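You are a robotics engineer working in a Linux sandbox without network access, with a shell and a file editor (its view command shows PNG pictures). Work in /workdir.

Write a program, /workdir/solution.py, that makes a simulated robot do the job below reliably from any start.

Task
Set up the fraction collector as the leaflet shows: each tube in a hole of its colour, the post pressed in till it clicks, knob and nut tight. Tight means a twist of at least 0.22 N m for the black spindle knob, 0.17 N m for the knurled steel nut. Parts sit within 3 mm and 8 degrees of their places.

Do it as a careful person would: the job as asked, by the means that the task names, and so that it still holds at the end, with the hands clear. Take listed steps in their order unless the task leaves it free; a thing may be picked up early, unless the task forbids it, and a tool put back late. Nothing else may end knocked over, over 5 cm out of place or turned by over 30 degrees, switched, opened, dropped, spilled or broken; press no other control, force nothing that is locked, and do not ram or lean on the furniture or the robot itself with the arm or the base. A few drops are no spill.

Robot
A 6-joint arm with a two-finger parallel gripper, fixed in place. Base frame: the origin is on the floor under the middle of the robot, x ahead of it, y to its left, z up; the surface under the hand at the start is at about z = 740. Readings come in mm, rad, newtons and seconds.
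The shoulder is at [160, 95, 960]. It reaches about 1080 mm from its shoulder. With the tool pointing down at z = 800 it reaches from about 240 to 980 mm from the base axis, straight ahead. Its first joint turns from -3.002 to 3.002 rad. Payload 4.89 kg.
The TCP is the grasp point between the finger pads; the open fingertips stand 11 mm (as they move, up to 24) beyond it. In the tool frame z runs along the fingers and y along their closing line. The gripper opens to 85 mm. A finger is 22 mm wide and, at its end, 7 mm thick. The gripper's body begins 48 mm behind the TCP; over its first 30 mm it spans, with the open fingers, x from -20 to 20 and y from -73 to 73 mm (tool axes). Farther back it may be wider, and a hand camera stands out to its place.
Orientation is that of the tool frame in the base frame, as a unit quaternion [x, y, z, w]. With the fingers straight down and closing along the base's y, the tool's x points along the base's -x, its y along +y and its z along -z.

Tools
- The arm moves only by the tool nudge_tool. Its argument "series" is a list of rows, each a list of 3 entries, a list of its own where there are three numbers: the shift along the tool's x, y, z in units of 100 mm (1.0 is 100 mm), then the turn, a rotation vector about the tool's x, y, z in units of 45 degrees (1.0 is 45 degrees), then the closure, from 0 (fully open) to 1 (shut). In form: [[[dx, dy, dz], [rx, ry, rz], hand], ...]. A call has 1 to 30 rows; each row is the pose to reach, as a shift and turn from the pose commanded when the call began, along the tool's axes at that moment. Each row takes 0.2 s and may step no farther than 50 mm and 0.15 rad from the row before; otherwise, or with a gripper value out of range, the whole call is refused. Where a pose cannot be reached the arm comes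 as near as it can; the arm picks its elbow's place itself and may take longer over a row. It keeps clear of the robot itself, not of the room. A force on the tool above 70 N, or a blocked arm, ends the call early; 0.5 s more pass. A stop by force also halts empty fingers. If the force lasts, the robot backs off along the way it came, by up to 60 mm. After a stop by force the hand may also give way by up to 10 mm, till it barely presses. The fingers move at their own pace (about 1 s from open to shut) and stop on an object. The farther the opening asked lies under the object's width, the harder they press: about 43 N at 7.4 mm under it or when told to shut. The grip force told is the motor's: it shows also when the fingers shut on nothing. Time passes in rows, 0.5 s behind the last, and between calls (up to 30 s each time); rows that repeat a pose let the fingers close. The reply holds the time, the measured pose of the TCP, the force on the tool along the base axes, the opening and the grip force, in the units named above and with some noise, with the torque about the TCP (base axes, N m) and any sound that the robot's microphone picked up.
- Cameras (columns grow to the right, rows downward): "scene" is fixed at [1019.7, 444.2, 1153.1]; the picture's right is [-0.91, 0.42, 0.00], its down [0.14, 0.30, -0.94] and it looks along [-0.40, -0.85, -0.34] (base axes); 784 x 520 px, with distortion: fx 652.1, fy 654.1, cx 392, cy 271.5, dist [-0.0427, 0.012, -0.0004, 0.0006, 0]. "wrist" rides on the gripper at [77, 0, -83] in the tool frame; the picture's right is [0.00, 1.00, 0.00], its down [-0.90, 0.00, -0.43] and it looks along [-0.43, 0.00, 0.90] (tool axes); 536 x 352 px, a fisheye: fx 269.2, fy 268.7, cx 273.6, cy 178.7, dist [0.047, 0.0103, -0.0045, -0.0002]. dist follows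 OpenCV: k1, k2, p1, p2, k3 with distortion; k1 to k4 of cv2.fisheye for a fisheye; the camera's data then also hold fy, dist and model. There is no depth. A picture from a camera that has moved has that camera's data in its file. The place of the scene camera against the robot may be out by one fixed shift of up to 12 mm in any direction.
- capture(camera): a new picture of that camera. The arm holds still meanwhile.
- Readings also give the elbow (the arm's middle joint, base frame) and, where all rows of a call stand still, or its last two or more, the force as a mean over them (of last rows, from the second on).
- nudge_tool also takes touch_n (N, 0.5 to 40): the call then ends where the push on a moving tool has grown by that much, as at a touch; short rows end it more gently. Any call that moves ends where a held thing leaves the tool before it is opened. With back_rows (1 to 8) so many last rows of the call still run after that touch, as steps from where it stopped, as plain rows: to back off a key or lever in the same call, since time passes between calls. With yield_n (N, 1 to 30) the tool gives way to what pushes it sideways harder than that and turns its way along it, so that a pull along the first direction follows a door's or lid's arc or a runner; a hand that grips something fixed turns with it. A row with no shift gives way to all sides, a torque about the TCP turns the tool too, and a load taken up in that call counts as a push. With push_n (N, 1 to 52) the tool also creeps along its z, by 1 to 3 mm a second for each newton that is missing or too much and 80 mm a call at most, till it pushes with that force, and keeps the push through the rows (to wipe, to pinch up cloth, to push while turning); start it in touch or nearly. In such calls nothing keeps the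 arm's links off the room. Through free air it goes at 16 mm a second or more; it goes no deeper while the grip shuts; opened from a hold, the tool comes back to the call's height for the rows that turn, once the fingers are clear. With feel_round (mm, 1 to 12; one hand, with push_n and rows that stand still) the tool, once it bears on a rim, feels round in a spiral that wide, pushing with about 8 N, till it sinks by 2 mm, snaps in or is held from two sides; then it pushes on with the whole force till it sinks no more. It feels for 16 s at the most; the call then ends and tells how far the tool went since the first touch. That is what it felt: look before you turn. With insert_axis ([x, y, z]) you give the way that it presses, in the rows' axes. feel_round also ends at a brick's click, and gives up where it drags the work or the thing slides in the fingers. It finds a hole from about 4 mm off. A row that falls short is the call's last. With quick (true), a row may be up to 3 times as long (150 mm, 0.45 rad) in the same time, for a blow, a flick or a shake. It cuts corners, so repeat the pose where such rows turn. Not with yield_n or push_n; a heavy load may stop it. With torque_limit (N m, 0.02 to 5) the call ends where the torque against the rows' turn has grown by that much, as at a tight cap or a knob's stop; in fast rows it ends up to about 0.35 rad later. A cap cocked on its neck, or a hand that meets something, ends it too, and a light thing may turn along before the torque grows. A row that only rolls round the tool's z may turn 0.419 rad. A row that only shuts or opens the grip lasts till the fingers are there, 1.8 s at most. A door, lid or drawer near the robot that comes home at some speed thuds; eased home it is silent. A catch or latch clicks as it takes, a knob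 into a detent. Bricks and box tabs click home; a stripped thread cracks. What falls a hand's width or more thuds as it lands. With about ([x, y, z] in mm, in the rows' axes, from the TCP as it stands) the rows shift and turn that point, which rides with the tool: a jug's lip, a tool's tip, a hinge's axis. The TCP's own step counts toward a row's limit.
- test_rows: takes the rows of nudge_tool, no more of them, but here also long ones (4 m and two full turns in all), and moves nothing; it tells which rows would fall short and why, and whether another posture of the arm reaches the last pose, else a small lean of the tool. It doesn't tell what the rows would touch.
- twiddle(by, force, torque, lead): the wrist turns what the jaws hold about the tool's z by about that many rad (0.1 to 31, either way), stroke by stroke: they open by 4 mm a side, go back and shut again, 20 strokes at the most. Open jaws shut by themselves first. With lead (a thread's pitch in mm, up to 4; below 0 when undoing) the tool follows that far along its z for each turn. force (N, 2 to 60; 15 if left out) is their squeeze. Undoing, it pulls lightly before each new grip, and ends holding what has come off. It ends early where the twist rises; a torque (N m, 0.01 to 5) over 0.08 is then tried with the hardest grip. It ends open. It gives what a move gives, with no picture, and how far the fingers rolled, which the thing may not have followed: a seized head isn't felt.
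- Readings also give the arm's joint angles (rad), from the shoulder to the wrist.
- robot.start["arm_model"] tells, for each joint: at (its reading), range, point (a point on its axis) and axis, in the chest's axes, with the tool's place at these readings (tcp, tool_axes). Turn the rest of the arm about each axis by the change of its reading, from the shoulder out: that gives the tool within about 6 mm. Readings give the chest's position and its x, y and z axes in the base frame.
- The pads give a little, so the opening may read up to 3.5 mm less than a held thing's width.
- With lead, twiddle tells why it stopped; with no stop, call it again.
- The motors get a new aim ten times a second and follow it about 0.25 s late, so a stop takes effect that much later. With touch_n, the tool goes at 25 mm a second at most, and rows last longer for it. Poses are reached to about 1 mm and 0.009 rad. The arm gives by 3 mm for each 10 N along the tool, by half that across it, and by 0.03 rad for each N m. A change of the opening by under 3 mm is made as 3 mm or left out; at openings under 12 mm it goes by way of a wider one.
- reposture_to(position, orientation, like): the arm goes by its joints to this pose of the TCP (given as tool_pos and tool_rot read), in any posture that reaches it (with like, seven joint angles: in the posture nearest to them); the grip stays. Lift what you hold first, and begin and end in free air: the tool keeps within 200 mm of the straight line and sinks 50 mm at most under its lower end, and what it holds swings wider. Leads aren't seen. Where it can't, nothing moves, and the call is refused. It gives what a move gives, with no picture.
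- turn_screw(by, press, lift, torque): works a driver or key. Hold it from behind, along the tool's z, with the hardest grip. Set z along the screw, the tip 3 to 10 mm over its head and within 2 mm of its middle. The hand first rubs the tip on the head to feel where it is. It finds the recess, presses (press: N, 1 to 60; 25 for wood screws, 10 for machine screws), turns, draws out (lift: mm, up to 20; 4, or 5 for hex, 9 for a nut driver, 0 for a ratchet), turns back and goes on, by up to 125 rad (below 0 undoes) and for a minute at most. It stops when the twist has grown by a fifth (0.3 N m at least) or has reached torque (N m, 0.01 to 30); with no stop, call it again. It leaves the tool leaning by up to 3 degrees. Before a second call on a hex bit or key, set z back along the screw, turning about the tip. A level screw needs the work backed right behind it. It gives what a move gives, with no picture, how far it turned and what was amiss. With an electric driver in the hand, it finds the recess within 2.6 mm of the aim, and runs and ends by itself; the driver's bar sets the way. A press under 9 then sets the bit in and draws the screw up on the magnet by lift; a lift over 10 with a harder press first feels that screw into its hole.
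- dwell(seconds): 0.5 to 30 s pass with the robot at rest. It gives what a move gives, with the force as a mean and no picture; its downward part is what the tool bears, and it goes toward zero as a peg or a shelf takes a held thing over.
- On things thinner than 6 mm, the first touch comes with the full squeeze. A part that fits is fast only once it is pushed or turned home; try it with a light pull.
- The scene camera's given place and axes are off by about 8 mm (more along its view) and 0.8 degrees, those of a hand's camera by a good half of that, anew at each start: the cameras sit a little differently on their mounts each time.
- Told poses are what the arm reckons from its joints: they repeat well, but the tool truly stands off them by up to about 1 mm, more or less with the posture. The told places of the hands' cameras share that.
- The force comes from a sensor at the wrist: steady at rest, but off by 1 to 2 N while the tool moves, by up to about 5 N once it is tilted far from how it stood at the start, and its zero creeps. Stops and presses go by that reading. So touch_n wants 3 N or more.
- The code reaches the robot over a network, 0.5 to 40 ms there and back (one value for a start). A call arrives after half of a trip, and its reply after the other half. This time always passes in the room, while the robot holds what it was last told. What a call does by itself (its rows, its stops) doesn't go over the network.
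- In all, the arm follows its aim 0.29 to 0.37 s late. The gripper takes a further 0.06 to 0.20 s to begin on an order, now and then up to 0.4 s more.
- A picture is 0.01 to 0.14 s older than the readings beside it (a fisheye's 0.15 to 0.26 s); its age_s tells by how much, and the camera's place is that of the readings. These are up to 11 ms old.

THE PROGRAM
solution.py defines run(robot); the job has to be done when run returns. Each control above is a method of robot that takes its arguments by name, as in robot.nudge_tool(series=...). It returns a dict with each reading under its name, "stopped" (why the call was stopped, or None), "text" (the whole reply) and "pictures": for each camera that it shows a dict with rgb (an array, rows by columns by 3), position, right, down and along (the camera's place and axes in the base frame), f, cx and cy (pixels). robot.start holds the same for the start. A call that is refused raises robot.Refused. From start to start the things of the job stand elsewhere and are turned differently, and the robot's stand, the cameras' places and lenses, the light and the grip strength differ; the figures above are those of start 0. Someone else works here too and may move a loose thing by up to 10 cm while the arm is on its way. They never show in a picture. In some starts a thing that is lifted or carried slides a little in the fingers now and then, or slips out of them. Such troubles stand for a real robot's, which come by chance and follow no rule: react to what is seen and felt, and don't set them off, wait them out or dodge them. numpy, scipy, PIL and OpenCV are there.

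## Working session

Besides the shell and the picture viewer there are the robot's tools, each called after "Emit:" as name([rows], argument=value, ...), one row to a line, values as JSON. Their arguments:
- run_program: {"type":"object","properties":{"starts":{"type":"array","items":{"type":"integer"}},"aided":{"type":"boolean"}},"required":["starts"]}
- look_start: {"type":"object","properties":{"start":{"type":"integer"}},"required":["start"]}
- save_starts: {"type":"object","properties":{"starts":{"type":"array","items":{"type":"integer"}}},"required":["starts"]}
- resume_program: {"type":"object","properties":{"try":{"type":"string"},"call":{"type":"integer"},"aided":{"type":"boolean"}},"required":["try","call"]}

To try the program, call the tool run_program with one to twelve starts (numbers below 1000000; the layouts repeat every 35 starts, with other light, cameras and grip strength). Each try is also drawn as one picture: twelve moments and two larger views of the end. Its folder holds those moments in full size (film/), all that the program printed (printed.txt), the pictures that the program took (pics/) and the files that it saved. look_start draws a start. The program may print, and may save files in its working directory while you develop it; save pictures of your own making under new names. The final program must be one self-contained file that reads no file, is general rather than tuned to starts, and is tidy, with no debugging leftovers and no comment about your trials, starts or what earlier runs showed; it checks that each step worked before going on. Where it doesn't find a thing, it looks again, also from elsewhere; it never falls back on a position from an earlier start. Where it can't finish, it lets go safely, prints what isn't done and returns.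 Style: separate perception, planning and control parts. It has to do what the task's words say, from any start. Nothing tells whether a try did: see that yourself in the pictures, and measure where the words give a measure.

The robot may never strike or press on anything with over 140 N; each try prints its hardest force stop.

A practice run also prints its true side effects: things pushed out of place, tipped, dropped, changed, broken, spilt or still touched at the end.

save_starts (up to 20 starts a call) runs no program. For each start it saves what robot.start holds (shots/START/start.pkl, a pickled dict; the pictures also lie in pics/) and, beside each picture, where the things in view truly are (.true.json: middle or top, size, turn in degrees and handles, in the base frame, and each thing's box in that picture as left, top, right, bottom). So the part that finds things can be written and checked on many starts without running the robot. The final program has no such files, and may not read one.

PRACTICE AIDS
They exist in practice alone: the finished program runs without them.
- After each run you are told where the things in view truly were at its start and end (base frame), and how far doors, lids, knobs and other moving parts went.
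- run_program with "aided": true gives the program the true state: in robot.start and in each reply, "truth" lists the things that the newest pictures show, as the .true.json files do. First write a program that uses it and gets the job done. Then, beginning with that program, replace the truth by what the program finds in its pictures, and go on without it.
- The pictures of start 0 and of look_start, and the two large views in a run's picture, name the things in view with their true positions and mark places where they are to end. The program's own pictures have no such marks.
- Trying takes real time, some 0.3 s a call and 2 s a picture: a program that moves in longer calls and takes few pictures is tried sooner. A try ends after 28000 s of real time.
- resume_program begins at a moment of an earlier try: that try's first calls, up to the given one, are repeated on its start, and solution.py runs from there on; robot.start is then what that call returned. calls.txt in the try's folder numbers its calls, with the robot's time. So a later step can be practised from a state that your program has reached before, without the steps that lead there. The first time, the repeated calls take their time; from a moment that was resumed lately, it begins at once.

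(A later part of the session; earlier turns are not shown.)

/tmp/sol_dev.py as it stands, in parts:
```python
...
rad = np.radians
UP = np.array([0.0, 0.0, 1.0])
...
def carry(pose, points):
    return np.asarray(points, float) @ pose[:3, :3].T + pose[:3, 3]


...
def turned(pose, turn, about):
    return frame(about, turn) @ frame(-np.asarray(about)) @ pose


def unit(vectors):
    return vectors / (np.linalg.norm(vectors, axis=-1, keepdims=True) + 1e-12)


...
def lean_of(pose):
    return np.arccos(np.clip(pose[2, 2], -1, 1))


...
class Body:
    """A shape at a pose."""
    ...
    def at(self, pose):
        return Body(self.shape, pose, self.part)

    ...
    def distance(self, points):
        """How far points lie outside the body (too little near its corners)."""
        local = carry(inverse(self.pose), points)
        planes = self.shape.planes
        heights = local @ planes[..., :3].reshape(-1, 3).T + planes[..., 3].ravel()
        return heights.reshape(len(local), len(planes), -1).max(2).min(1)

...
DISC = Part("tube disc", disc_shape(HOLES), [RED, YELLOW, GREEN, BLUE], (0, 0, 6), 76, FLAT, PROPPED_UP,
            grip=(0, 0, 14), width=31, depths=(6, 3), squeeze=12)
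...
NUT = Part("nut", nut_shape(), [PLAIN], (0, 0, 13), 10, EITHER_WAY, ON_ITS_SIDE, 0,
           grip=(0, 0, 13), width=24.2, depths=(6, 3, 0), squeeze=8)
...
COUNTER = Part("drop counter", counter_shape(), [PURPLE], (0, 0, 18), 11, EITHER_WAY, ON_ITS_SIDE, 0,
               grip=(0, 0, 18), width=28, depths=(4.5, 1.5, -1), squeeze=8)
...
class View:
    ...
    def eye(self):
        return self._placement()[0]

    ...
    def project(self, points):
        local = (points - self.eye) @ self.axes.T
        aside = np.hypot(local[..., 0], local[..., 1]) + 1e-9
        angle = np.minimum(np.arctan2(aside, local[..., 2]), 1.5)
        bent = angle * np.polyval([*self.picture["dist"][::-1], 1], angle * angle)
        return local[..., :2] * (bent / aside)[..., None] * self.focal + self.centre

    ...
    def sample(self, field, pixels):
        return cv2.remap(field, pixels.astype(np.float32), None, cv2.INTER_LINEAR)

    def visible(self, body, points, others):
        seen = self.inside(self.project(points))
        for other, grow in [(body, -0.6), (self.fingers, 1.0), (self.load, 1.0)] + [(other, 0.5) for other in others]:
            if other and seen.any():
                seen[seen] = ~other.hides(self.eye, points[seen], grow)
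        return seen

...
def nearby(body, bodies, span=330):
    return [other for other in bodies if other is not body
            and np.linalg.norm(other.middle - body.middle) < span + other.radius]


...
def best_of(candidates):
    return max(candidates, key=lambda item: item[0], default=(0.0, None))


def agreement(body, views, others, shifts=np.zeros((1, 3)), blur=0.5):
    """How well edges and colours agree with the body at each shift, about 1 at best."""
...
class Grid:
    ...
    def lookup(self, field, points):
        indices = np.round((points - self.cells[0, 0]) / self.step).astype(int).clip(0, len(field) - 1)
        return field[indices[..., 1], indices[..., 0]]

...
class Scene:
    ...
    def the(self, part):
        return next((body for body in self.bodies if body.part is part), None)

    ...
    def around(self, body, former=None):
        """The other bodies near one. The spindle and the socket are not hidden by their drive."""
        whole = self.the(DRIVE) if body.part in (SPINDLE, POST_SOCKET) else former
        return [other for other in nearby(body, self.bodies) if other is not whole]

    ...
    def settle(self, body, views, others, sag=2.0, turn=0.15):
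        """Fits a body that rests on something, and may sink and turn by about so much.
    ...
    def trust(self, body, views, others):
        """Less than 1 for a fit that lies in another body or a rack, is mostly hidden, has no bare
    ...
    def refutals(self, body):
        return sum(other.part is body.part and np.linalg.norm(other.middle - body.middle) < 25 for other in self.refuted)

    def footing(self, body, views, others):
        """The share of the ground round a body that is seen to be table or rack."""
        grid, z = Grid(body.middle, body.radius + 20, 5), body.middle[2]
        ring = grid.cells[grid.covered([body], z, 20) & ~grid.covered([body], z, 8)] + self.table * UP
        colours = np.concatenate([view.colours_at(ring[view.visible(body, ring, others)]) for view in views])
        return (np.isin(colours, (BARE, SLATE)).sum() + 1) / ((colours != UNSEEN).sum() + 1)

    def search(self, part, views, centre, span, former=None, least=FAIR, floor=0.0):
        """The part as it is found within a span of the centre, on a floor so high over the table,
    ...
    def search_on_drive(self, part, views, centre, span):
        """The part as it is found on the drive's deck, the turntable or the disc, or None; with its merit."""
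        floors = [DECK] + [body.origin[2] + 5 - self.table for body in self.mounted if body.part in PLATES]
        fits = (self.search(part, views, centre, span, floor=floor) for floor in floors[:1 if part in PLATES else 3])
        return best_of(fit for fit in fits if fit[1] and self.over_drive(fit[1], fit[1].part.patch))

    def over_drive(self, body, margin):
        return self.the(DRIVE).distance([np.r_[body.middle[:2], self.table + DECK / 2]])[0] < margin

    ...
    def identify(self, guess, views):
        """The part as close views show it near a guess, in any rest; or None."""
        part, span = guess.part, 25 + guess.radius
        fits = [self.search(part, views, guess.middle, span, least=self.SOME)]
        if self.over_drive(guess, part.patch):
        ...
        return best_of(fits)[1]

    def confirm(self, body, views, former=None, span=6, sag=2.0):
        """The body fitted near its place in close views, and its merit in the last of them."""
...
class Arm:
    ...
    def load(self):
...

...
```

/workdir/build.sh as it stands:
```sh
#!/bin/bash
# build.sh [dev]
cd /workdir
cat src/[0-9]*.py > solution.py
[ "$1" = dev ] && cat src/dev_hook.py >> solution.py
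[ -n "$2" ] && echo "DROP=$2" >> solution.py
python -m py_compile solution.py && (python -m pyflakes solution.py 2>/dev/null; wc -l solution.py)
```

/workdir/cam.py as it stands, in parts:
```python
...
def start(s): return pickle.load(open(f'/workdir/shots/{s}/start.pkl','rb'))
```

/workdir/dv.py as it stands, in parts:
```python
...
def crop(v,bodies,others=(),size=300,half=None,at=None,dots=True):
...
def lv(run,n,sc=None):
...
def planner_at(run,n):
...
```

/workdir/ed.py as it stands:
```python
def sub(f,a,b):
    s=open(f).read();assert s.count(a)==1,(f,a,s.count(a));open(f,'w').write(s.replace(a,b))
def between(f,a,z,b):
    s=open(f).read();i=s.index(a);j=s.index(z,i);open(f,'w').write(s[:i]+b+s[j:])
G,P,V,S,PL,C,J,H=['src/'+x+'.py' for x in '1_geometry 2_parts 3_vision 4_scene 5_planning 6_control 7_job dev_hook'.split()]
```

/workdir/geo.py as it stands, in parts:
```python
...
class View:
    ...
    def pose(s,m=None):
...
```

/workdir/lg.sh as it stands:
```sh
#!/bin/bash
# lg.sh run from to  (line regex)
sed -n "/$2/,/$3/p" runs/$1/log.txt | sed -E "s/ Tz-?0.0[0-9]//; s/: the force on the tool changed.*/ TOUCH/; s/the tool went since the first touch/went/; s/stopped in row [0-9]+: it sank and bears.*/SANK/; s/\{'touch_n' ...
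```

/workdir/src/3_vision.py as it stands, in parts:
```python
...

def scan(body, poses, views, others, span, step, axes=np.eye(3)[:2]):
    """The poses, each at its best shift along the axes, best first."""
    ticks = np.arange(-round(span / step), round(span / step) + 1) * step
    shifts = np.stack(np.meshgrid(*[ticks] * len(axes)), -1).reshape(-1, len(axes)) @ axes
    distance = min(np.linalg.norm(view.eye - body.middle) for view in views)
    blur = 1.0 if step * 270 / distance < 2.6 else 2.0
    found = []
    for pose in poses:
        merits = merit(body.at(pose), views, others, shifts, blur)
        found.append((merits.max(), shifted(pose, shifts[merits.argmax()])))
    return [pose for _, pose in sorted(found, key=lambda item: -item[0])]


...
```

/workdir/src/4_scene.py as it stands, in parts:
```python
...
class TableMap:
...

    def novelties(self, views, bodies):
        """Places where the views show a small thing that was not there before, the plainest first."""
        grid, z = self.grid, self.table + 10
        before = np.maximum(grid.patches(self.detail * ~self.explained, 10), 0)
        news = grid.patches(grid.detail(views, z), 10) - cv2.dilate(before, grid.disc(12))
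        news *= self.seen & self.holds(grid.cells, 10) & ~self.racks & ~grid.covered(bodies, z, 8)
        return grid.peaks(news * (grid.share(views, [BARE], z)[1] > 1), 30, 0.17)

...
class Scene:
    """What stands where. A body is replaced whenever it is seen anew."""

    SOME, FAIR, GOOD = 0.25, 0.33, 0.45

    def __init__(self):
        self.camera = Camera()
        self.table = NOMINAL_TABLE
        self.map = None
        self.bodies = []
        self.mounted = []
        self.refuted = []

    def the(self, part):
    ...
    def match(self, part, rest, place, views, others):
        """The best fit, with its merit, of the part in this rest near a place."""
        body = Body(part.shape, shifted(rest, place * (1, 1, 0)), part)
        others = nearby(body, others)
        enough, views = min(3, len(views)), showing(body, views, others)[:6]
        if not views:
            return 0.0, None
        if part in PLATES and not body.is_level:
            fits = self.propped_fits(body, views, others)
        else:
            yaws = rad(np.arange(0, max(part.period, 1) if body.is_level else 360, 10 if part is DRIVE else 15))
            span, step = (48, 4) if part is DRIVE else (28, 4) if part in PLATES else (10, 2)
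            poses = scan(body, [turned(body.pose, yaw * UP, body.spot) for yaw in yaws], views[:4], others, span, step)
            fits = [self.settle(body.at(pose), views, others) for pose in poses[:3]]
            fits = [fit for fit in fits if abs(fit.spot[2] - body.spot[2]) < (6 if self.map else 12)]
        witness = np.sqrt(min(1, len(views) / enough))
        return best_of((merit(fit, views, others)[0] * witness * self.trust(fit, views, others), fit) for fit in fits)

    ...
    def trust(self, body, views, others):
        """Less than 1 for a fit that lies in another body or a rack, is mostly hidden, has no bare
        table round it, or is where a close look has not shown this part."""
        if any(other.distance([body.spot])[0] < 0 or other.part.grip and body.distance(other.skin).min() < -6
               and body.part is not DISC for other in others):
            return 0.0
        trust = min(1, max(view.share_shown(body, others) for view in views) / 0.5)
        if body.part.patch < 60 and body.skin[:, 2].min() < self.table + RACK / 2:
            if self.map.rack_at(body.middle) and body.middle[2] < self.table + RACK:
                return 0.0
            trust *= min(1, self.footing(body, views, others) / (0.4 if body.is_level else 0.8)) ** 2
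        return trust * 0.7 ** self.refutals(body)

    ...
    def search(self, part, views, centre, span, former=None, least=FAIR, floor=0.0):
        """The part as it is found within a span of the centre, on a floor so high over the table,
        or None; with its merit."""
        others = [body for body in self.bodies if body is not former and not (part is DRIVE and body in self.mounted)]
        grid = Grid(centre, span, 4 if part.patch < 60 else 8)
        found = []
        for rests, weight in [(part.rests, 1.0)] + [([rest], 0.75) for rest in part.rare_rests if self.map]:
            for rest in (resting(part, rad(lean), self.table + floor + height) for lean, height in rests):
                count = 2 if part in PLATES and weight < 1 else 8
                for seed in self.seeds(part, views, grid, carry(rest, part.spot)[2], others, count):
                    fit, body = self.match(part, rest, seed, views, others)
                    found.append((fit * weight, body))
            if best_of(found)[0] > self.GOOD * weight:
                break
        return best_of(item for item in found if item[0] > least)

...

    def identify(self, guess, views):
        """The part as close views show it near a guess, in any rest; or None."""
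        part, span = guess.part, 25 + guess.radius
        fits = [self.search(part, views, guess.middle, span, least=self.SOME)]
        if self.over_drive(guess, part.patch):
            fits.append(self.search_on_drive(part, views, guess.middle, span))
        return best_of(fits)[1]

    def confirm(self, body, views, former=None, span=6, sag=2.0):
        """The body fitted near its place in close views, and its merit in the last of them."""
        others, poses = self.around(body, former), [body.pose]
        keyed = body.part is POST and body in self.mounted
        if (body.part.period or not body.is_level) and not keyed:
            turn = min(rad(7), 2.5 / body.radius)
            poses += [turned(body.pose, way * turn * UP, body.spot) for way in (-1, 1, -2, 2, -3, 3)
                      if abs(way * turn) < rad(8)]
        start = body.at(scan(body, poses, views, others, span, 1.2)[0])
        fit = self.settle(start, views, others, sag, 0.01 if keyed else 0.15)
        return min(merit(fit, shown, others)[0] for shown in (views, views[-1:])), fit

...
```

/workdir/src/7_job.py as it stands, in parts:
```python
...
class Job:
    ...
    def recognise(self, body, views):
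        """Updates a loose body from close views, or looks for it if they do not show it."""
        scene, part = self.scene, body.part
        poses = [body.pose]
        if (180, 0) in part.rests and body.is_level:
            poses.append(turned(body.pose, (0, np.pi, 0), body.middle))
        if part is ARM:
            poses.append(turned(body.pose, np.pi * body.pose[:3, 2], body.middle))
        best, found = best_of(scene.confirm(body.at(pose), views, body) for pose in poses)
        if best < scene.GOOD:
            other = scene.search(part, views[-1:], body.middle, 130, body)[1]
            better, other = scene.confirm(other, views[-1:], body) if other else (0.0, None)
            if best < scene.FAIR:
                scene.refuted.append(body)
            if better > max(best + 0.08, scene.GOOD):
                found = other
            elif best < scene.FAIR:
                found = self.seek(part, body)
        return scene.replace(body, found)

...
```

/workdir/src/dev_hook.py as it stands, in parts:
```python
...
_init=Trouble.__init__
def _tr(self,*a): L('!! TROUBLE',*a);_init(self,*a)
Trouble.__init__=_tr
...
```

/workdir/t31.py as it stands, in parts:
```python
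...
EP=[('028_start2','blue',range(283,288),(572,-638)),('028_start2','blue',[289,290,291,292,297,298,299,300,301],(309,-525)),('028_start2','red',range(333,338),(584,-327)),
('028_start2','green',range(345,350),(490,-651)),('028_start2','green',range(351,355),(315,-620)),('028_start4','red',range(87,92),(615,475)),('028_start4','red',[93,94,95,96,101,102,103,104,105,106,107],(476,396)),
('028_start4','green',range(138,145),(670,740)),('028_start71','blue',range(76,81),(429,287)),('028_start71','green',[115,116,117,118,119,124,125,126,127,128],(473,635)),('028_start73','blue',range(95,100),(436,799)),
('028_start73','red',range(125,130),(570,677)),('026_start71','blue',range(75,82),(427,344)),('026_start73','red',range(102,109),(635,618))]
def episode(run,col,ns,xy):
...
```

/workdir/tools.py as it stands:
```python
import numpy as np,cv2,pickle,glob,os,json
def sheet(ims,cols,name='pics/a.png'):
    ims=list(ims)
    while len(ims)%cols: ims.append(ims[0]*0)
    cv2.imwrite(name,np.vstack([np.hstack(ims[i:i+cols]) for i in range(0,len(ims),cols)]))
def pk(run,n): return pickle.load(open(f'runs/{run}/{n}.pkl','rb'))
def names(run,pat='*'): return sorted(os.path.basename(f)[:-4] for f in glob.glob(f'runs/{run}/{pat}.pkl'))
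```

View /workdir/pics/a.png

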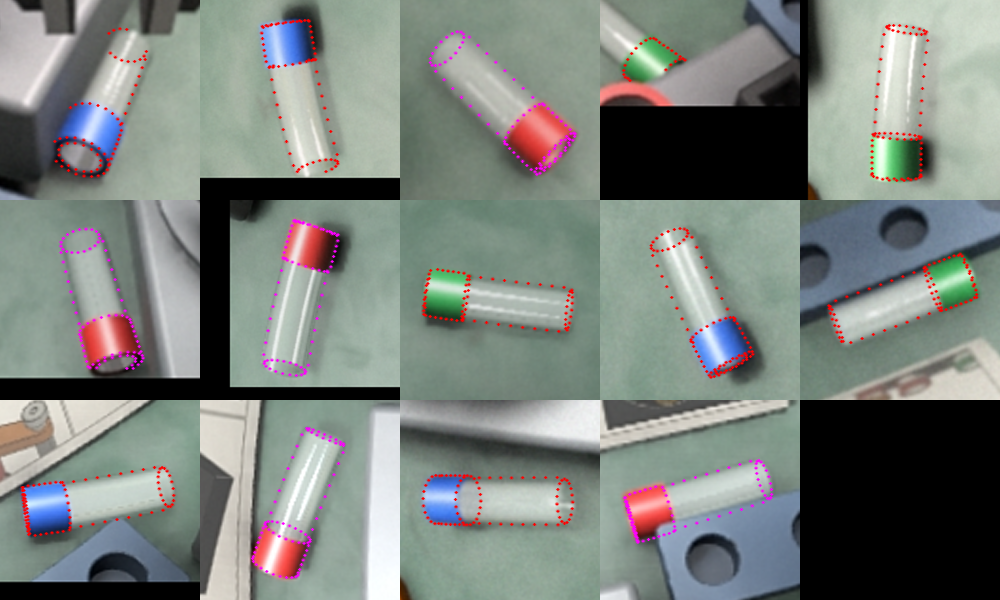

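```bash
cd /workdir && cat > t32.py <<'EOF'
from t31 import *
T=pickle.load(open('/tmp/T.pkl','rb'))
def haze(b,v,o):
    ax=carry(b.pose,np.outer(np.arange(8,48,6.5),UP));side=unit(np.cross(b.pose[:3,2],v.eye-ax))
    ax,side=ax[ok:=v.visible(b,ax,o)],side[ok]
    if len(ax)==0: return None
    P=ax[:,None]+side[:,None]*np.array([-17,-7,-3.5,0,3.5,7,17])[:,None]
    l=np.log(v.sample(v.image,v.project(P))+4);ins=l[:,1:-1].mean(1);
    d=ins[:,None]-l[:,[0,-1]]
    br=d[...,[0,2]].mean(2);ch=br-d[...,1]
    return np.median(br.mean(1)),np.median(br.min(1)),np.median(br.max(1)),np.median(ch.mean(1)),np.median(ch.max(1))
R={0:[],1:[]}
for e,t in zip(EP,T):
    sc,V,b=episode(*e);b=b.at(t);o=nearby(b,sc.bodies)
    for v in V:
        for y in range(0,360,45):
            h=haze(b.at(turned(t,rad(y)*UP,b.spot)),v,o)
            if h: R[int(y>0)].append(h)
for k in R: print(len(R[k]));print(np.percentile(R[k],[2,10,25,50,75,90,98],axis=0).T)
EOF
OMP_NUM_THREADS=1 python t32.py
```

```text
86
[[ 0.026  0.17   0.26   0.412  0.681  0.918  1.156]
 [-0.18   0.12   0.2    0.291  0.426  0.651  0.828]
 [ 0.111  0.23   0.29   0.503  0.82   1.133  1.968]
 [-0.01   0.016  0.039  0.047  0.075  0.106  0.118]
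 [ 0.013  0.046  0.055  0.073  0.097  0.121  0.13 ]]
598
[[-0.436 -0.212 -0.073 -0.011  0.022  0.093  0.561]
 [-0.751 -0.509 -0.283 -0.094 -0.032 -0.007  0.047]
 [-0.284 -0.066  0.006  0.048  0.153  0.418  1.099]
 [-0.064 -0.035 -0.014 -0.002  0.004  0.013  0.053]
 [-0.028 -0.004  0.002  0.008  0.018  0.039  0.099]]
```

```bash
cd /workdir && cat > t33.py <<'EOF'
from t31 import *
T=pickle.load(open('/tmp/T.pkl','rb'));res=[];t0=time.time()
for e,t in zip(EP,T):
    sc,V,b=episode(*e);b=b.at(t);row=[]
    for vs in [[v] for v in V]+[V[:3]]:
        m,f=sc.search(b.part,vs,b.spot+(15,-10,0),80,least=.25)
        ok=f is not None and np.linalg.norm(f.origin-b.origin)<12
        row.append(('%d'%(m*100) if ok else '-' if f is None else 'X%d'%(m*100)));res.append((ok,f is None))
    print(e[0],e[1],' '.join(row))
print('ok',sum(a for a,b in res),'none',sum(b for a,b in res),'of',len(res),'%.0fs'%(time.time()-t0))
EOF
export OMP_NUM_THREADS=1; python t33.py > /tmp/old.txt &
sleep 5; python - <<'EOF'
from ed import *
sub(V,'''def scan(body, poses, views''','''def milkiness(body, views, others):
    """How much of a tube's clear part is seen to be paler than what lies on both sides of it."""
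    axis, paler = carry(body.pose, np.outer(np.arange(8, 48, 6.5), UP)), [[0.3]]
    for view in views:
        points = axis[view.visible(body, axis, others), None]
        if len(points):
            across = unit(np.cross(body.pose[:3, 2], view.eye - points)) * np.c_[[-17, -6, -3, 0, 3, 6, 17]]
            light = np.log(view.sample(view.image, view.project(points + across)) + 4).mean(2)
            paler.append(np.clip((light[:, 1:-1].mean(1) - light[:, [0, -1]].max(1)) / 0.13, 0, 1))
    return np.concatenate(paler).mean()


def scan(body, poses, views''')
sub(S,'''            fits = [self.settle(body.at(pose), views, others) for pose in poses[:3]]
''','''            if part.shape.clear_pieces and not body.is_level:
                poses.sort(key=lambda pose: milkiness(body.at(pose), views, others) < 0.35)
            fits = [self.settle(body.at(pose), views, others) for pose in poses[:3]]
''')
sub(S,'''        return trust * 0.7 ** self.refutals(body)''','''        if body.shape.clear_pieces and not body.is_level:
            trust *= 0.5 + 0.75 * milkiness(body, views, others)
        return trust * 0.7 ** self.refutals(body)''')
sub(S,'''        """Less than 1 for a fit that lies in another body or a rack, is mostly hidden, has no bare
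        table round it, or is where a close look has not shown this part."""''','''        """Less than 1 for a fit that lies in another body or a rack, is mostly hidden, has no bare
        table round it, lacks a fallen tube's haze, or is where a close look has not shown this part."""''')
EOF
python t33.py; wait; cat /tmp/old.txt
```

```text
028_start2 blue 53 45 X27 50 - 36
028_start2 blue 33 39 39 41 53 38 54 34 40 38
028_start2 red 41 63 25 54 56 45
028_start2 green X31 X30 X38 34 X37 X34
028_start2 green - 48 40 - 33
028_start4 red 49 45 43 60 57 46
028_start4 red 35 32 55 42 30 51 42 38 57 52 56 40
028_start4 green 31 38 - 32 45 27 47 35
028_start71 blue 29 36 36 41 42 35
028_start71 green 35 43 - 55 25 - - 52 56 26 27
028_start73 blue 45 33 27 36 44 37
028_start73 red 34 52 37 51 35 41
026_start71 blue 33 33 51 38 60 39 58 41
026_start73 red 37 - 59 46 55 45 54 35
ok 90 none 8 of 104 130s
028_start2 blue 45 36 X38 X45 X34 37
028_start2 blue 28 X37 X34 X37 46 32 46 28 X43 31
028_start2 red 34 53 - 45 X51 37
028_start2 green - X32 38 47 X35 32
028_start2 green X27 X34 37 - 31
028_start4 red X36 36 36 52 48 38
028_start4 red 28 X42 47 X38 26 44 36 32 49 44 48 35
028_start4 green X27 32 X32 27 36 - 40 29
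028_start71 blue - 31 30 35 X35 28
028_start71 green X36 40 - 46 - X26 X28 44 50 - 25
028_start73 blue 38 31 - 32 X39 31
028_start73 red 28 44 31 46 X33 33
026_start71 blue X27 29 43 32 51 32 49 33
026_start73 red 31 - 50 38 47 38 45 36
ok 70 none 10 of 104 150s
```

```bash
cd /workdir && cat > t34.py <<'EOF'
from t31 import *
T=pickle.load(open('/tmp/T.pkl','rb'));out=[]
e,t=EP[3],T[3]
sc,V,b=episode(*e);b=b.at(t);o=nearby(b,sc.bodies)
for vs in [[v] for v in V]+[V[:3]]:
    m,f=sc.search(b.part,vs,b.spot+(15,-10,0),80,least=.25)
    print('%.2f'%m,f.origin,np.degrees(lean_of(f.pose)).round(),'milk %.2f'%milkiness(f,vs,o),'true milk %.2f trust %.2f foot %.2f'%(milkiness(b,vs,o),sc.trust(b,vs,o),sc.footing(b,vs,o)))
    out.append(crop(vs[0],[f],o,size=240,half=70))
sheet(out,3)
EOF
OMP_NUM_THREADS=1 python t34.py
```

```text
0.32 [ 603.718 -704.101  750.342] 90.0 milk 0.91 true milk 0.30 trust 0.39 foot 0.86
0.31 [ 602.858 -707.618  750.299] 91.0 milk 0.86 true milk 0.30 trust 0.43 foot 0.94
0.38 [ 602.999 -706.599  753.295] 92.0 milk 0.91 true milk 0.15 trust 0.61 foot 0.92
0.35 [ 489.732 -650.339  755.621] 97.0 milk 0.31 true milk 0.23 trust 0.67 foot 0.94
0.38 [ 602.687 -708.731  751.215] 92.0 milk 0.91 true milk 0.30 trust 0.50 foot 0.85
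0.34 [ 604.247 -703.63   751.541] 91.0 milk 0.96 true milk 0.15 trust 0.61 foot 0.91
```

View /workdir/pics/a.png

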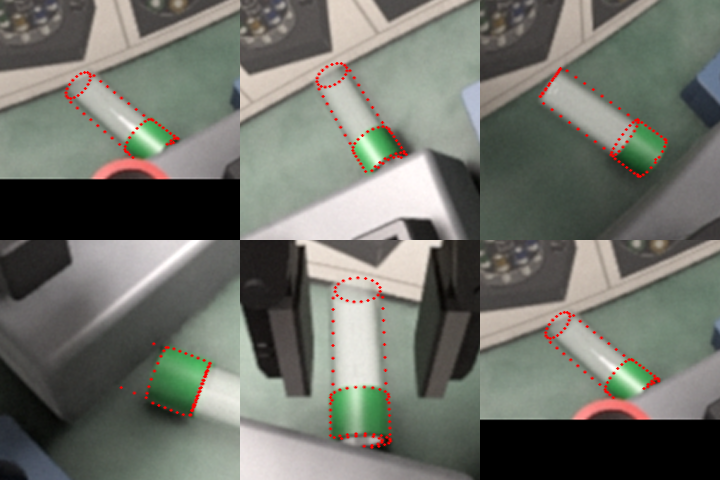

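```bash
cd /workdir && python - <<'EOF'
from ed import *
sub(S,'''        if any(other.distance([body.spot])[0] < 0 or other.part.grip and body.distance(other.skin).min() < -6
               and body.part is not DISC for other in others):
            return 0.0
''','''        for other in others:
            pierced = other.part.grip and body.part is not DISC and body.distance(other.skin).min() < -6
            if pierced or other.distance([body.spot, body.middle]).min() < 0:
                return 0.0
''')
sub(J,'''            if better > max(best + 0.08, scene.GOOD):
                found = other
''','''            if better > max(best + 0.08, scene.GOOD):
                found = other if best < scene.FAIR or np.linalg.norm(other.middle - found.middle) > 7 else found
''')
EOF
for d in runs/026_* runs/028_*; do echo "## $d"; awk '/== STEP/{p=($0~/knob|nut|counter|cup|post|arm/)} p' $d/log.txt | grep -E "== STEP|TESTDROP|TROUBLE|inspected|borne" | awk '/== STEP/{s=$0;next}{if(s){print s;s=""};print}' | sed -E 's/inspected [a-z ]+\(/i(/; s/ y-?[0-9.]+//g; s/!! TROUBLE//; s/ call.*//' | grep -v -E "slipped|TESTDROP" | uniq -c | cut -c6-130 | tr '\n' ';' | sed 's/ 1 == STEP/\n/g; s/ 1  / /g; s/  */ /g'; echo; done
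```

```text
## runs/026_start2

 knob; i(376.3,-543.4,19.8 l180) -> knob(376.7,-544.2,21.4 l180); 4 the fingers met something on their way to the knob; the knob could not be fitted;
## runs/026_start4

## runs/026_start71

 knob; i(535.3,0.3,-0.7) -> knob(536.9,-0.5,17.3 l88); borne 0.29;
## runs/026_start73

 knob; i(128.0,670.3,21.9 l180) -> knob(127.6,670.7,21.9 l180); 2 the fingers met something on their way to the knob; borne 0.28;
## runs/028_start2

 knob; i(884.4,-353.7,-1.2) -> None; i(904.4,-597.7,-1.2) -> None; i(816.4,-141.7,-1.2) -> None; i(512.4,-969.7,-1.2) -> None; i(432.4,-61.7,-1.2) -> None; i(1025.4,-141.5,14.5 l83) -> knob(1046.5,-159.5,13.1 l79); there is no room to take the knob; i(704.4,-377.7,-1.2) -> None; i(548.4,-1005.7,-1.2) -> None; the knob was not found; i(1024.8,-305.7,-0.5) -> None; 3 the knob was not found; the knob could not be fitted;
 post; i(740.4,-389.7,-1.2) -> post(751.4,-400.5,4.4);
 drip arm; i(571.0,-237.7,-1.2) -> None; i(563.0,-689.7,-1.2) -> None; i(615.0,-253.7,-1.2) -> None; i(413.8,-598.1,48.5) -> drip arm(414.8,-598.1,48.0);
 nut; i(605.9,-476.9,0.2) -> nut(605.9,-476.4,-0.1); borne 0.28;
 drop counter; i(544.4,-233.7,-1.2) -> None; i(564.4,-645.7,-1.2) -> None; i(584.4,-253.7,-1.2) -> None; i(524.4,-1029.7,-1.2) -> None; i(1044.4,-141.7,-1.2) -> None; i(500.4,-825.7,-1.2) -> None; 5 the drop counter was not found; the drop counter could not be fitted;
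## runs/028_start4

 knob; borne 0.31;
 drip arm; i(669.8,103.4,-0.7) -> drip arm(670.5,103.8,-1.4);
 nut; i(531.7,448.5,-0.9) -> None; i(791.7,472.5,-0.9) -> nut(786.5,473.4,11.1 l89); 6 there is no room to take the nut; i(762.5,452.9,-1.5) -> nut(763.3,452.4,17.6 l180); 2 there is no room to take the nut; the nut could not be fitted;
 drop counter; i(480.1,431.7,13.3 l91) -> drop counter(479.8,431.6,13.9 l90);
 drip cup; i(519.7,512.5,-0.9) -> drip cup(480.5,527.7,3.4 l69);
## runs/028_start71

 knob; i(359.0,608.2,-1.1) -> None; i(463.0,856.2,-1.1) -> None; i(549.5,382.1,48.2) -> knob(548.5,383.0,49.7); borne 0.32;
 nut; i(584.7,304.6,-1.0) -> nut(583.9,305.4,0.0); i(583.9,305.7,-0.0) -> nut(583.4,305.4,0.4); borne 0.23;
 drop counter; i(236.4,736.6,11.7 l87) -> drop counter(235.2,736.0,13.1 l88);
 drip cup; i(538.0,579.0,50.1 l180) -> drip cup(536.3,578.9,51.4 l180); 8 there is no room to take the drip cup; the drip cup could not be fitted;
## runs/028_start73

 knob; i(199.4,625.0,21.7 l180) -> knob(198.8,625.0,22.1 l180); the knob sat askew in the fingers; borne 0.41;
 nut; i(268.2,730.4,-1.8) -> nut(267.5,730.0,18.3 l180); i(261.7,632.1,1.0) -> None; i(235.8,595.5,-0.4) -> None; i(539.8,755.5,-0.4) -> None; i(399.7,728.9,73.5 l96) -> None; i(341.7,696.4,77.8 l180) -> None; i(13.0,1169.8,-2.4) -> nut(13.0,1171.1,-0.4); 2 there is no room to take the nut; i(231.8,1015.5,-0.4) -> None; i(-47.3,971.3,18.4 l180) -> nut(-47.4,971.4,19.1 l180); i(231.8,911.5,-0.4) -> None; i(-176.2,1371.5,-0.4) -> None; 3 the nut was not found; the nut could not be fitted;
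 drop counter; the fingers met something on their way to the drop counter; i(275.9,633.3,12.7 l87) -> drop counter(275.4,632.5,13.5 l89); 3 there is no room to set the drop counter down; the drop counter could not be fitted; there is no room to set the drop counter down;
```

```bash
cd /workdir && ./lg.sh 028_start73 "inspected nut(268" "inspected nut(235" | cut -c1-150 | head -70
```

```text
 inspected nut(268.2,730.4,-1.8 y-0.0) -> nut(267.5,730.0,18.3 y180.0 l180)
 grasp nut(267.5,730.0,18.3 y180.0 l180) 257.8,740.0,25.9 h134 t-48.0 o37 1.5707963267948966 slack 5.2 6.7s
 .639 n10 131.3,702.9,51.7 h134 t-15.8 F[2.5 2.8 0.2] Tz-0.14 w37.4/0
 view 199 131.3,702.9,51.7 h134 t-15.8
 .641 n15 257.8,740.1,58.6 h134 t-48.2 F[ 2.5 4.8 -0.8] Tz-0.50 w37.4/0
 view 200 257.8,740.1,58.6 h134 t-48.2
 confirm [199, 200] 0.77 nut(267.2,729.9,18.3 y180.0 l180) d [-0.3 -0.1 0. ]
 confirm [199, 200] 0.51 nut(267.2,730.0,0.9 y0.0) d [-0.3 -0. 0.6]
 grasp nut(267.2,729.9,18.3 y180.0 l180) 257.5,739.9,25.9 h134 t-48.0 o37 1.5707963267948966 slack 5.3 2.3s
 .643 n3 257.9,740.1,57.8 h134 t-47.8 F[ 2.3 4.3 -0.4] Tz-0.49 w37.4/0
 .644 T5 n10 257.8,740.0,25.5 h134 t-47.8 F[ 2.5 4. -0.4] Tz-0.44 w37.4/0
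 .645 n3 257.8,740.1,25.7 h134 t-47.8 F[ 2.5 3.9 -0.2] Tz-0.44 w24.6/26
 .646 T14 n6 257.9,740.0,75.6 h134 t-47.8 F[ 2.6 4.5 -1. ] Tz-0.57 w24.6/26
 set_down 1.5707963267948966
 .647 n23 250.4,587.7,71.4 h133 t41.7 F[1.6 0.7 0.5] Tz0.13 w24.6/26
 held 0.58 d [ 1. -0.6 0. ] a0.0
 view 201 250.4,587.7,71.4 h133 t41.7
 .649 n4 250.4,587.6,46.7 h133 t42.4 F[1.3 1.1 0.2] Tz0.14 w24.6/26
 .650 T3.5 n15 250.3,587.6,27.5 h133 t42.4 F[2. 0.8 1.2] Tz0.19 w24.6/26 stopped in row 12 TOUCH
 .651 n3 250.3,587.6,27.5 h133 t42.4 F[1.7 0.9 1.1] Tz0.19 w36.3/0
 .652 n6 250.4,587.5,87.4 h133 t42.4 F[1.2 0.5 0.7] Tz0.11 w36.3/0
 grasp nut(246.2,592.9,13.0 y-136.5 l90) 228.5,611.7,25.9 h133 t-48.0 o37 0.0 slack 5.3 0.1s
 .653 n7 255.1,582.7,102.3 h133 t18.0 F[1.7 0.6 0.3] w36.3/0
 view 202 255.1,582.7,102.3 h133 t18.0
 .655 n14 227.9,612.2,64.4 h134 t-48.1 F[ 2.9 4.7 -0. ] Tz-0.54 w36.3/0
 view 203 227.9,612.2,64.4 h134 t-48.1
 confirm [202, 203] 0.32 nut(246.1,595.5,12.3 y-135.7 l90) d [-0. 2.6 -0.7]
 search nut None 1s
 .657 n14 301.8,784.9,131.4 h134 t-16.1 F[2.1 2.3 0.3] Tz-0.10 w36.3/0
 view 204 301.8,784.9,131.4 h134 t-16.1
 .659 n10 260.4,577.0,191.7 h134 t0.2 F[1.9 1.4 0.4] w36.3/0
 view 205 260.4,577.0,191.7 h134 t0.2
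 .661 n10 74.3,518.9,152.1 h134 t0.1 F[2.3 1.7 0.5] w36.3/0
 view 206 74.3,518.9,152.1 h134 t0.1
 .663 n9 140.6,702.0,181.8 h133 t-15.9 F[2.2 2.4 0.2] Tz-0.12 w36.3/0
 view 207 140.6,702.0,181.8 h133 t-15.9
 search nut nut(261.7,632.1,1.0 y-0.0) 0.39 5s
 .665 n10 305.4,777.6,79.1 h132 t-16.3 F[2.1 2.6 0. ] Tz-0.12 w36.3/0
 view 208 305.4,777.6,79.1 h132 t-16.3
 .667 n12 265.7,625.2,127.8 h132 t-0.1 F[2.5 1.9 0.3] w36.3/0
 view 209 265.7,625.2,127.8 h132 t-0.1
 .669 n11 125.8,585.3,98.2 h132 t0.0 F[1.6 2.1 0.3] w36.3/0
 view 210 125.8,585.3,98.2 h132 t0.0
 search nut None 2s
 inspected nut(261.7,632.1,1.0 y-0.0) -> None
 .671 n11 240.4,589.6,126.7 h133 t0.2 F[2.2 1.9 0.6] w36.3/0
 view 211 240.4,589.6,126.7 h133 t0.2
 .673 n12 289.7,726.6,96.4 h134 t-0.0 F[2.1 1.8 0.7] w36.3/0
 view 212 289.7,726.6,96.4 h134 t-0.0
 .675 n15 100.2,546.7,96.5 h133 t-0.3 F[2.4 1.8 0.3] w36.3/0
 view 213 100.2,546.7,96.5 h133 t-0.3
 search nut None 1s
 inspected nut(235.8,595.5,-0.4 y0.0) -> None
```

```bash
cd /workdir && cat > t35.py <<'EOF'
from dv import *
out=[]
for n in range(201,213):
    v,sc=lv('028_start73',n);q=np.array([246,598,752.])
    im=crop(v,[Body(NUT.shape,np.eye(4),NUT)],size=240,half=min(130,60*270/np.linalg.norm(v.eye-q)),at=q,dots=False);cv2.putText(im,str(n),(3,14),0,.5,(0,255,255));out.append(im)
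sheet(out,4)
EOF
OMP_NUM_THREADS=1 python t35.py
```

```text
(no output)
```

View /workdir/pics/a.png

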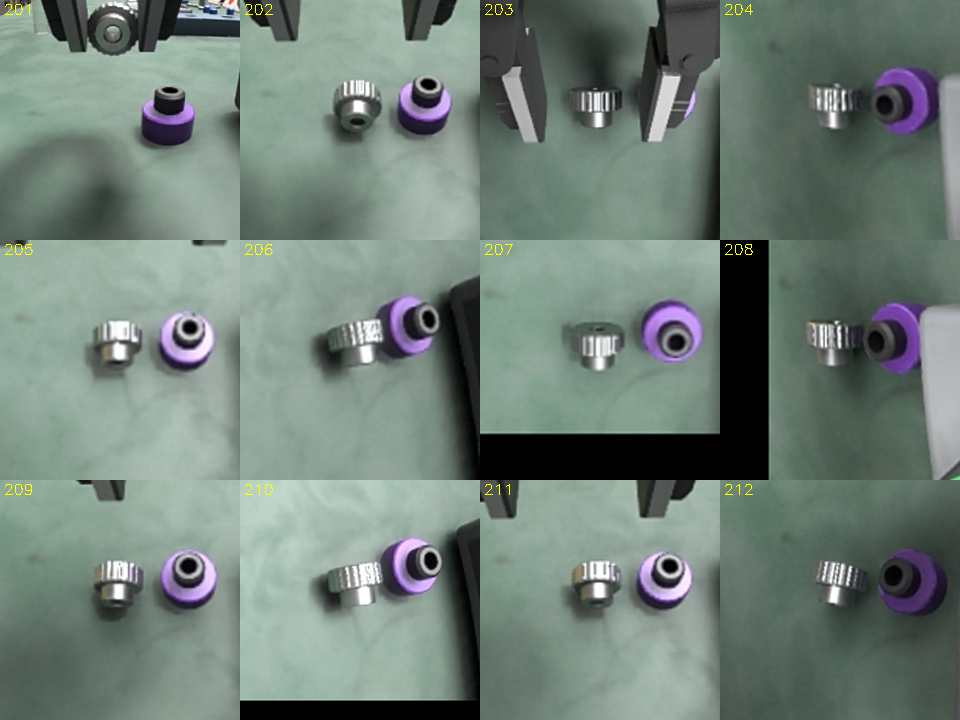

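```bash
cd /workdir && grep -o "drop counter([^)]*)" runs/028_start73/log.txt | head -3; cat > t36.py <<'EOF'
from dv import *
v,sc,pl=planner_at('028_start73',203);b=sc.the(NUT);print([ (x.part.name,x.origin) for x in sc.bodies if x.part is COUNTER])
V=[lv('028_start73',n,sc)[0] for n in range(202,214)];o=sc.around(b)
m,f=sc.confirm(b,V);print(m,f.origin,np.degrees(lean_of(f.pose)))
out=[]
for v in V:
    e,c=agreement(f,[v],o);print(v.n,'%.2f %.2f'%(e[0],c[0]),end=' | ');out.append(crop(v,[f],o,size=200))
print(sc.trust(f,V[-3:],o),sc.footing(f,V[-3:],o))
sheet(out,6)
EOF
OMP_NUM_THREADS=1 python t36.py
```

```text
drop counter(184.9,673.8,1.4 y0.0)
drop counter(185.1,673.3,0.5 y0.0)
drop counter(185.1,673.3,0.5 y0.0)
[('drop counter', array([185.07 , 673.269, 740.469]))]
0.4269785976547742 [246.368 595.603 752.54 ] 89.69316633602357
202 0.50 0.83 | 203 0.28 0.82 | 204 0.14 0.86 | 205 0.44 0.83 | 206 0.50 0.79 | 207 0.34 0.73 | 208 0.21 0.82 | 209 0.43 0.92 | 210 0.38 0.87 | 211 0.39 0.87 | 212 0.27 0.75 | 213 0.56 0.96 | 1.0 0.8552631578947368
```

View /workdir/pics/a.png

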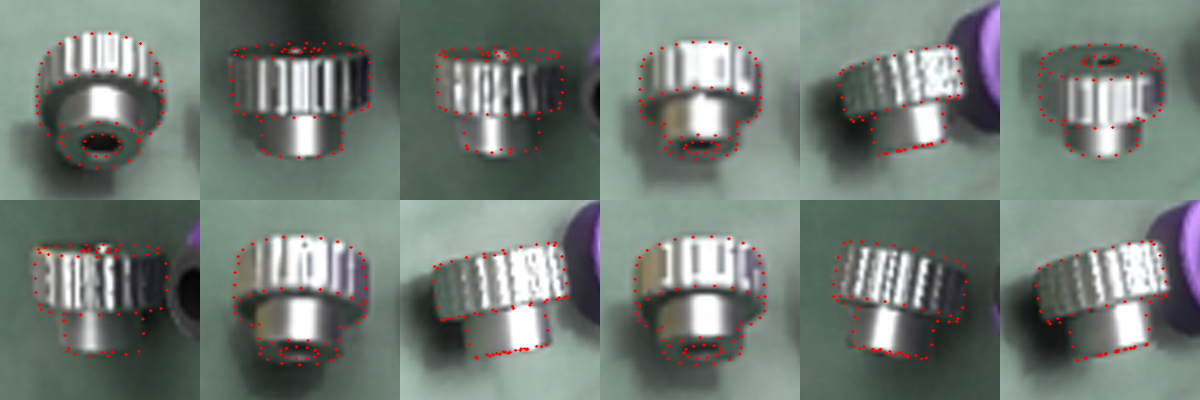

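```bash
cd /workdir && python - <<'EOF'
from ed import *
between(S,'    def identify(self','    def confirm(self','''    def identify(self, guess, views):
        """The part as close views show it near a guess, in any rest; or None. It takes more to
        believe in it where something unknown stood from the start."""
        part, span, least = guess.part, 25 + guess.radius, self.RARE * self.SOME
        fits = [self.search(part, views, guess.middle, span, least=least)]
        if self.over_drive(guess, part.patch):
            fits.append(self.search_on_drive(part, views, guess.middle, span))
        best, body = best_of(fits)
        if body and (body.is_level or self.map.clutter_at(body.middle)):
            least = self.FAIR if body.is_level else self.SOME
        return body if best > least else None

''')
sub(S,'''    SOME, FAIR, GOOD = 0.25, 0.33, 0.45
''','''    SOME, FAIR, GOOD = 0.25, 0.33, 0.45
    RARE = 0.75
''')
sub(S,'[([rest], 0.75) for rest','[([rest], self.RARE) for rest')
sub(S,'''    def novelties(self''','''    def clutter_at(self, points):
        return self.grid.lookup(self.seen & ~self.bare & ~self.explained, points)

    def novelties(self''')
sub(J,'''        if best < scene.GOOD:
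            other =''','''        doubted = best < (scene.FAIR if body.is_level else scene.SOME)
        if best < scene.GOOD:
            other =''')
sub(J,'''            if best < scene.FAIR:
                scene.refuted.append(body)
            if better > max(best + 0.08, scene.GOOD):
                found = other if best < scene.FAIR or np.linalg.norm(other.middle - found.middle) > 7 else found
            elif best < scene.FAIR:
''','''            if doubted:
                scene.refuted.append(body)
            if better > max(best + 0.08, scene.GOOD):
                found = other if doubted or np.linalg.norm(other.middle - found.middle) > 7 else found
            elif doubted:
''')
EOF
grep -n "def recognise" -A24 src/7_job.py; ./build.sh dev "{'*':.12,'knob':1,'nut':1,'drop counter':.6,'drip cup':.6}"
```

```text
204:    def recognise(self, body, views):
205-        """Updates a loose body from close views, or looks for it if they do not show it."""
206-        scene, part = self.scene, body.part
207-        poses = [body.pose]
208-        if (180, 0) in part.rests and body.is_level:
209-            poses.append(turned(body.pose, (0, np.pi, 0), body.middle))
210-        if part is ARM:
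211-            poses.append(turned(body.pose, np.pi * body.pose[:3, 2], body.middle))
212-        best, found = best_of(scene.confirm(body.at(pose), views, body) for pose in poses)
213-        doubted = best < (scene.FAIR if body.is_level else scene.SOME)
214-        if best < scene.GOOD:
215-            other = scene.search(part, views[-1:], body.middle, 130, body)[1]
216-            better, other = scene.confirm(other, views[-1:], body) if other else (0.0, None)
217-            if doubted:
218-                scene.refuted.append(body)
219-            if better > max(best + 0.08, scene.GOOD):
220-                found = other if doubted or np.linalg.norm(other.middle - found.middle) > 7 else found
221-            elif doubted:
222-                found = self.seek(part, body)
223-        return scene.replace(body, found)
224-
225-    # ---- taking
226-
227-    def goal(self, step, site=None):
228-        """Where the step's part belongs, by what is known of its site."""
2204 solution.py
```

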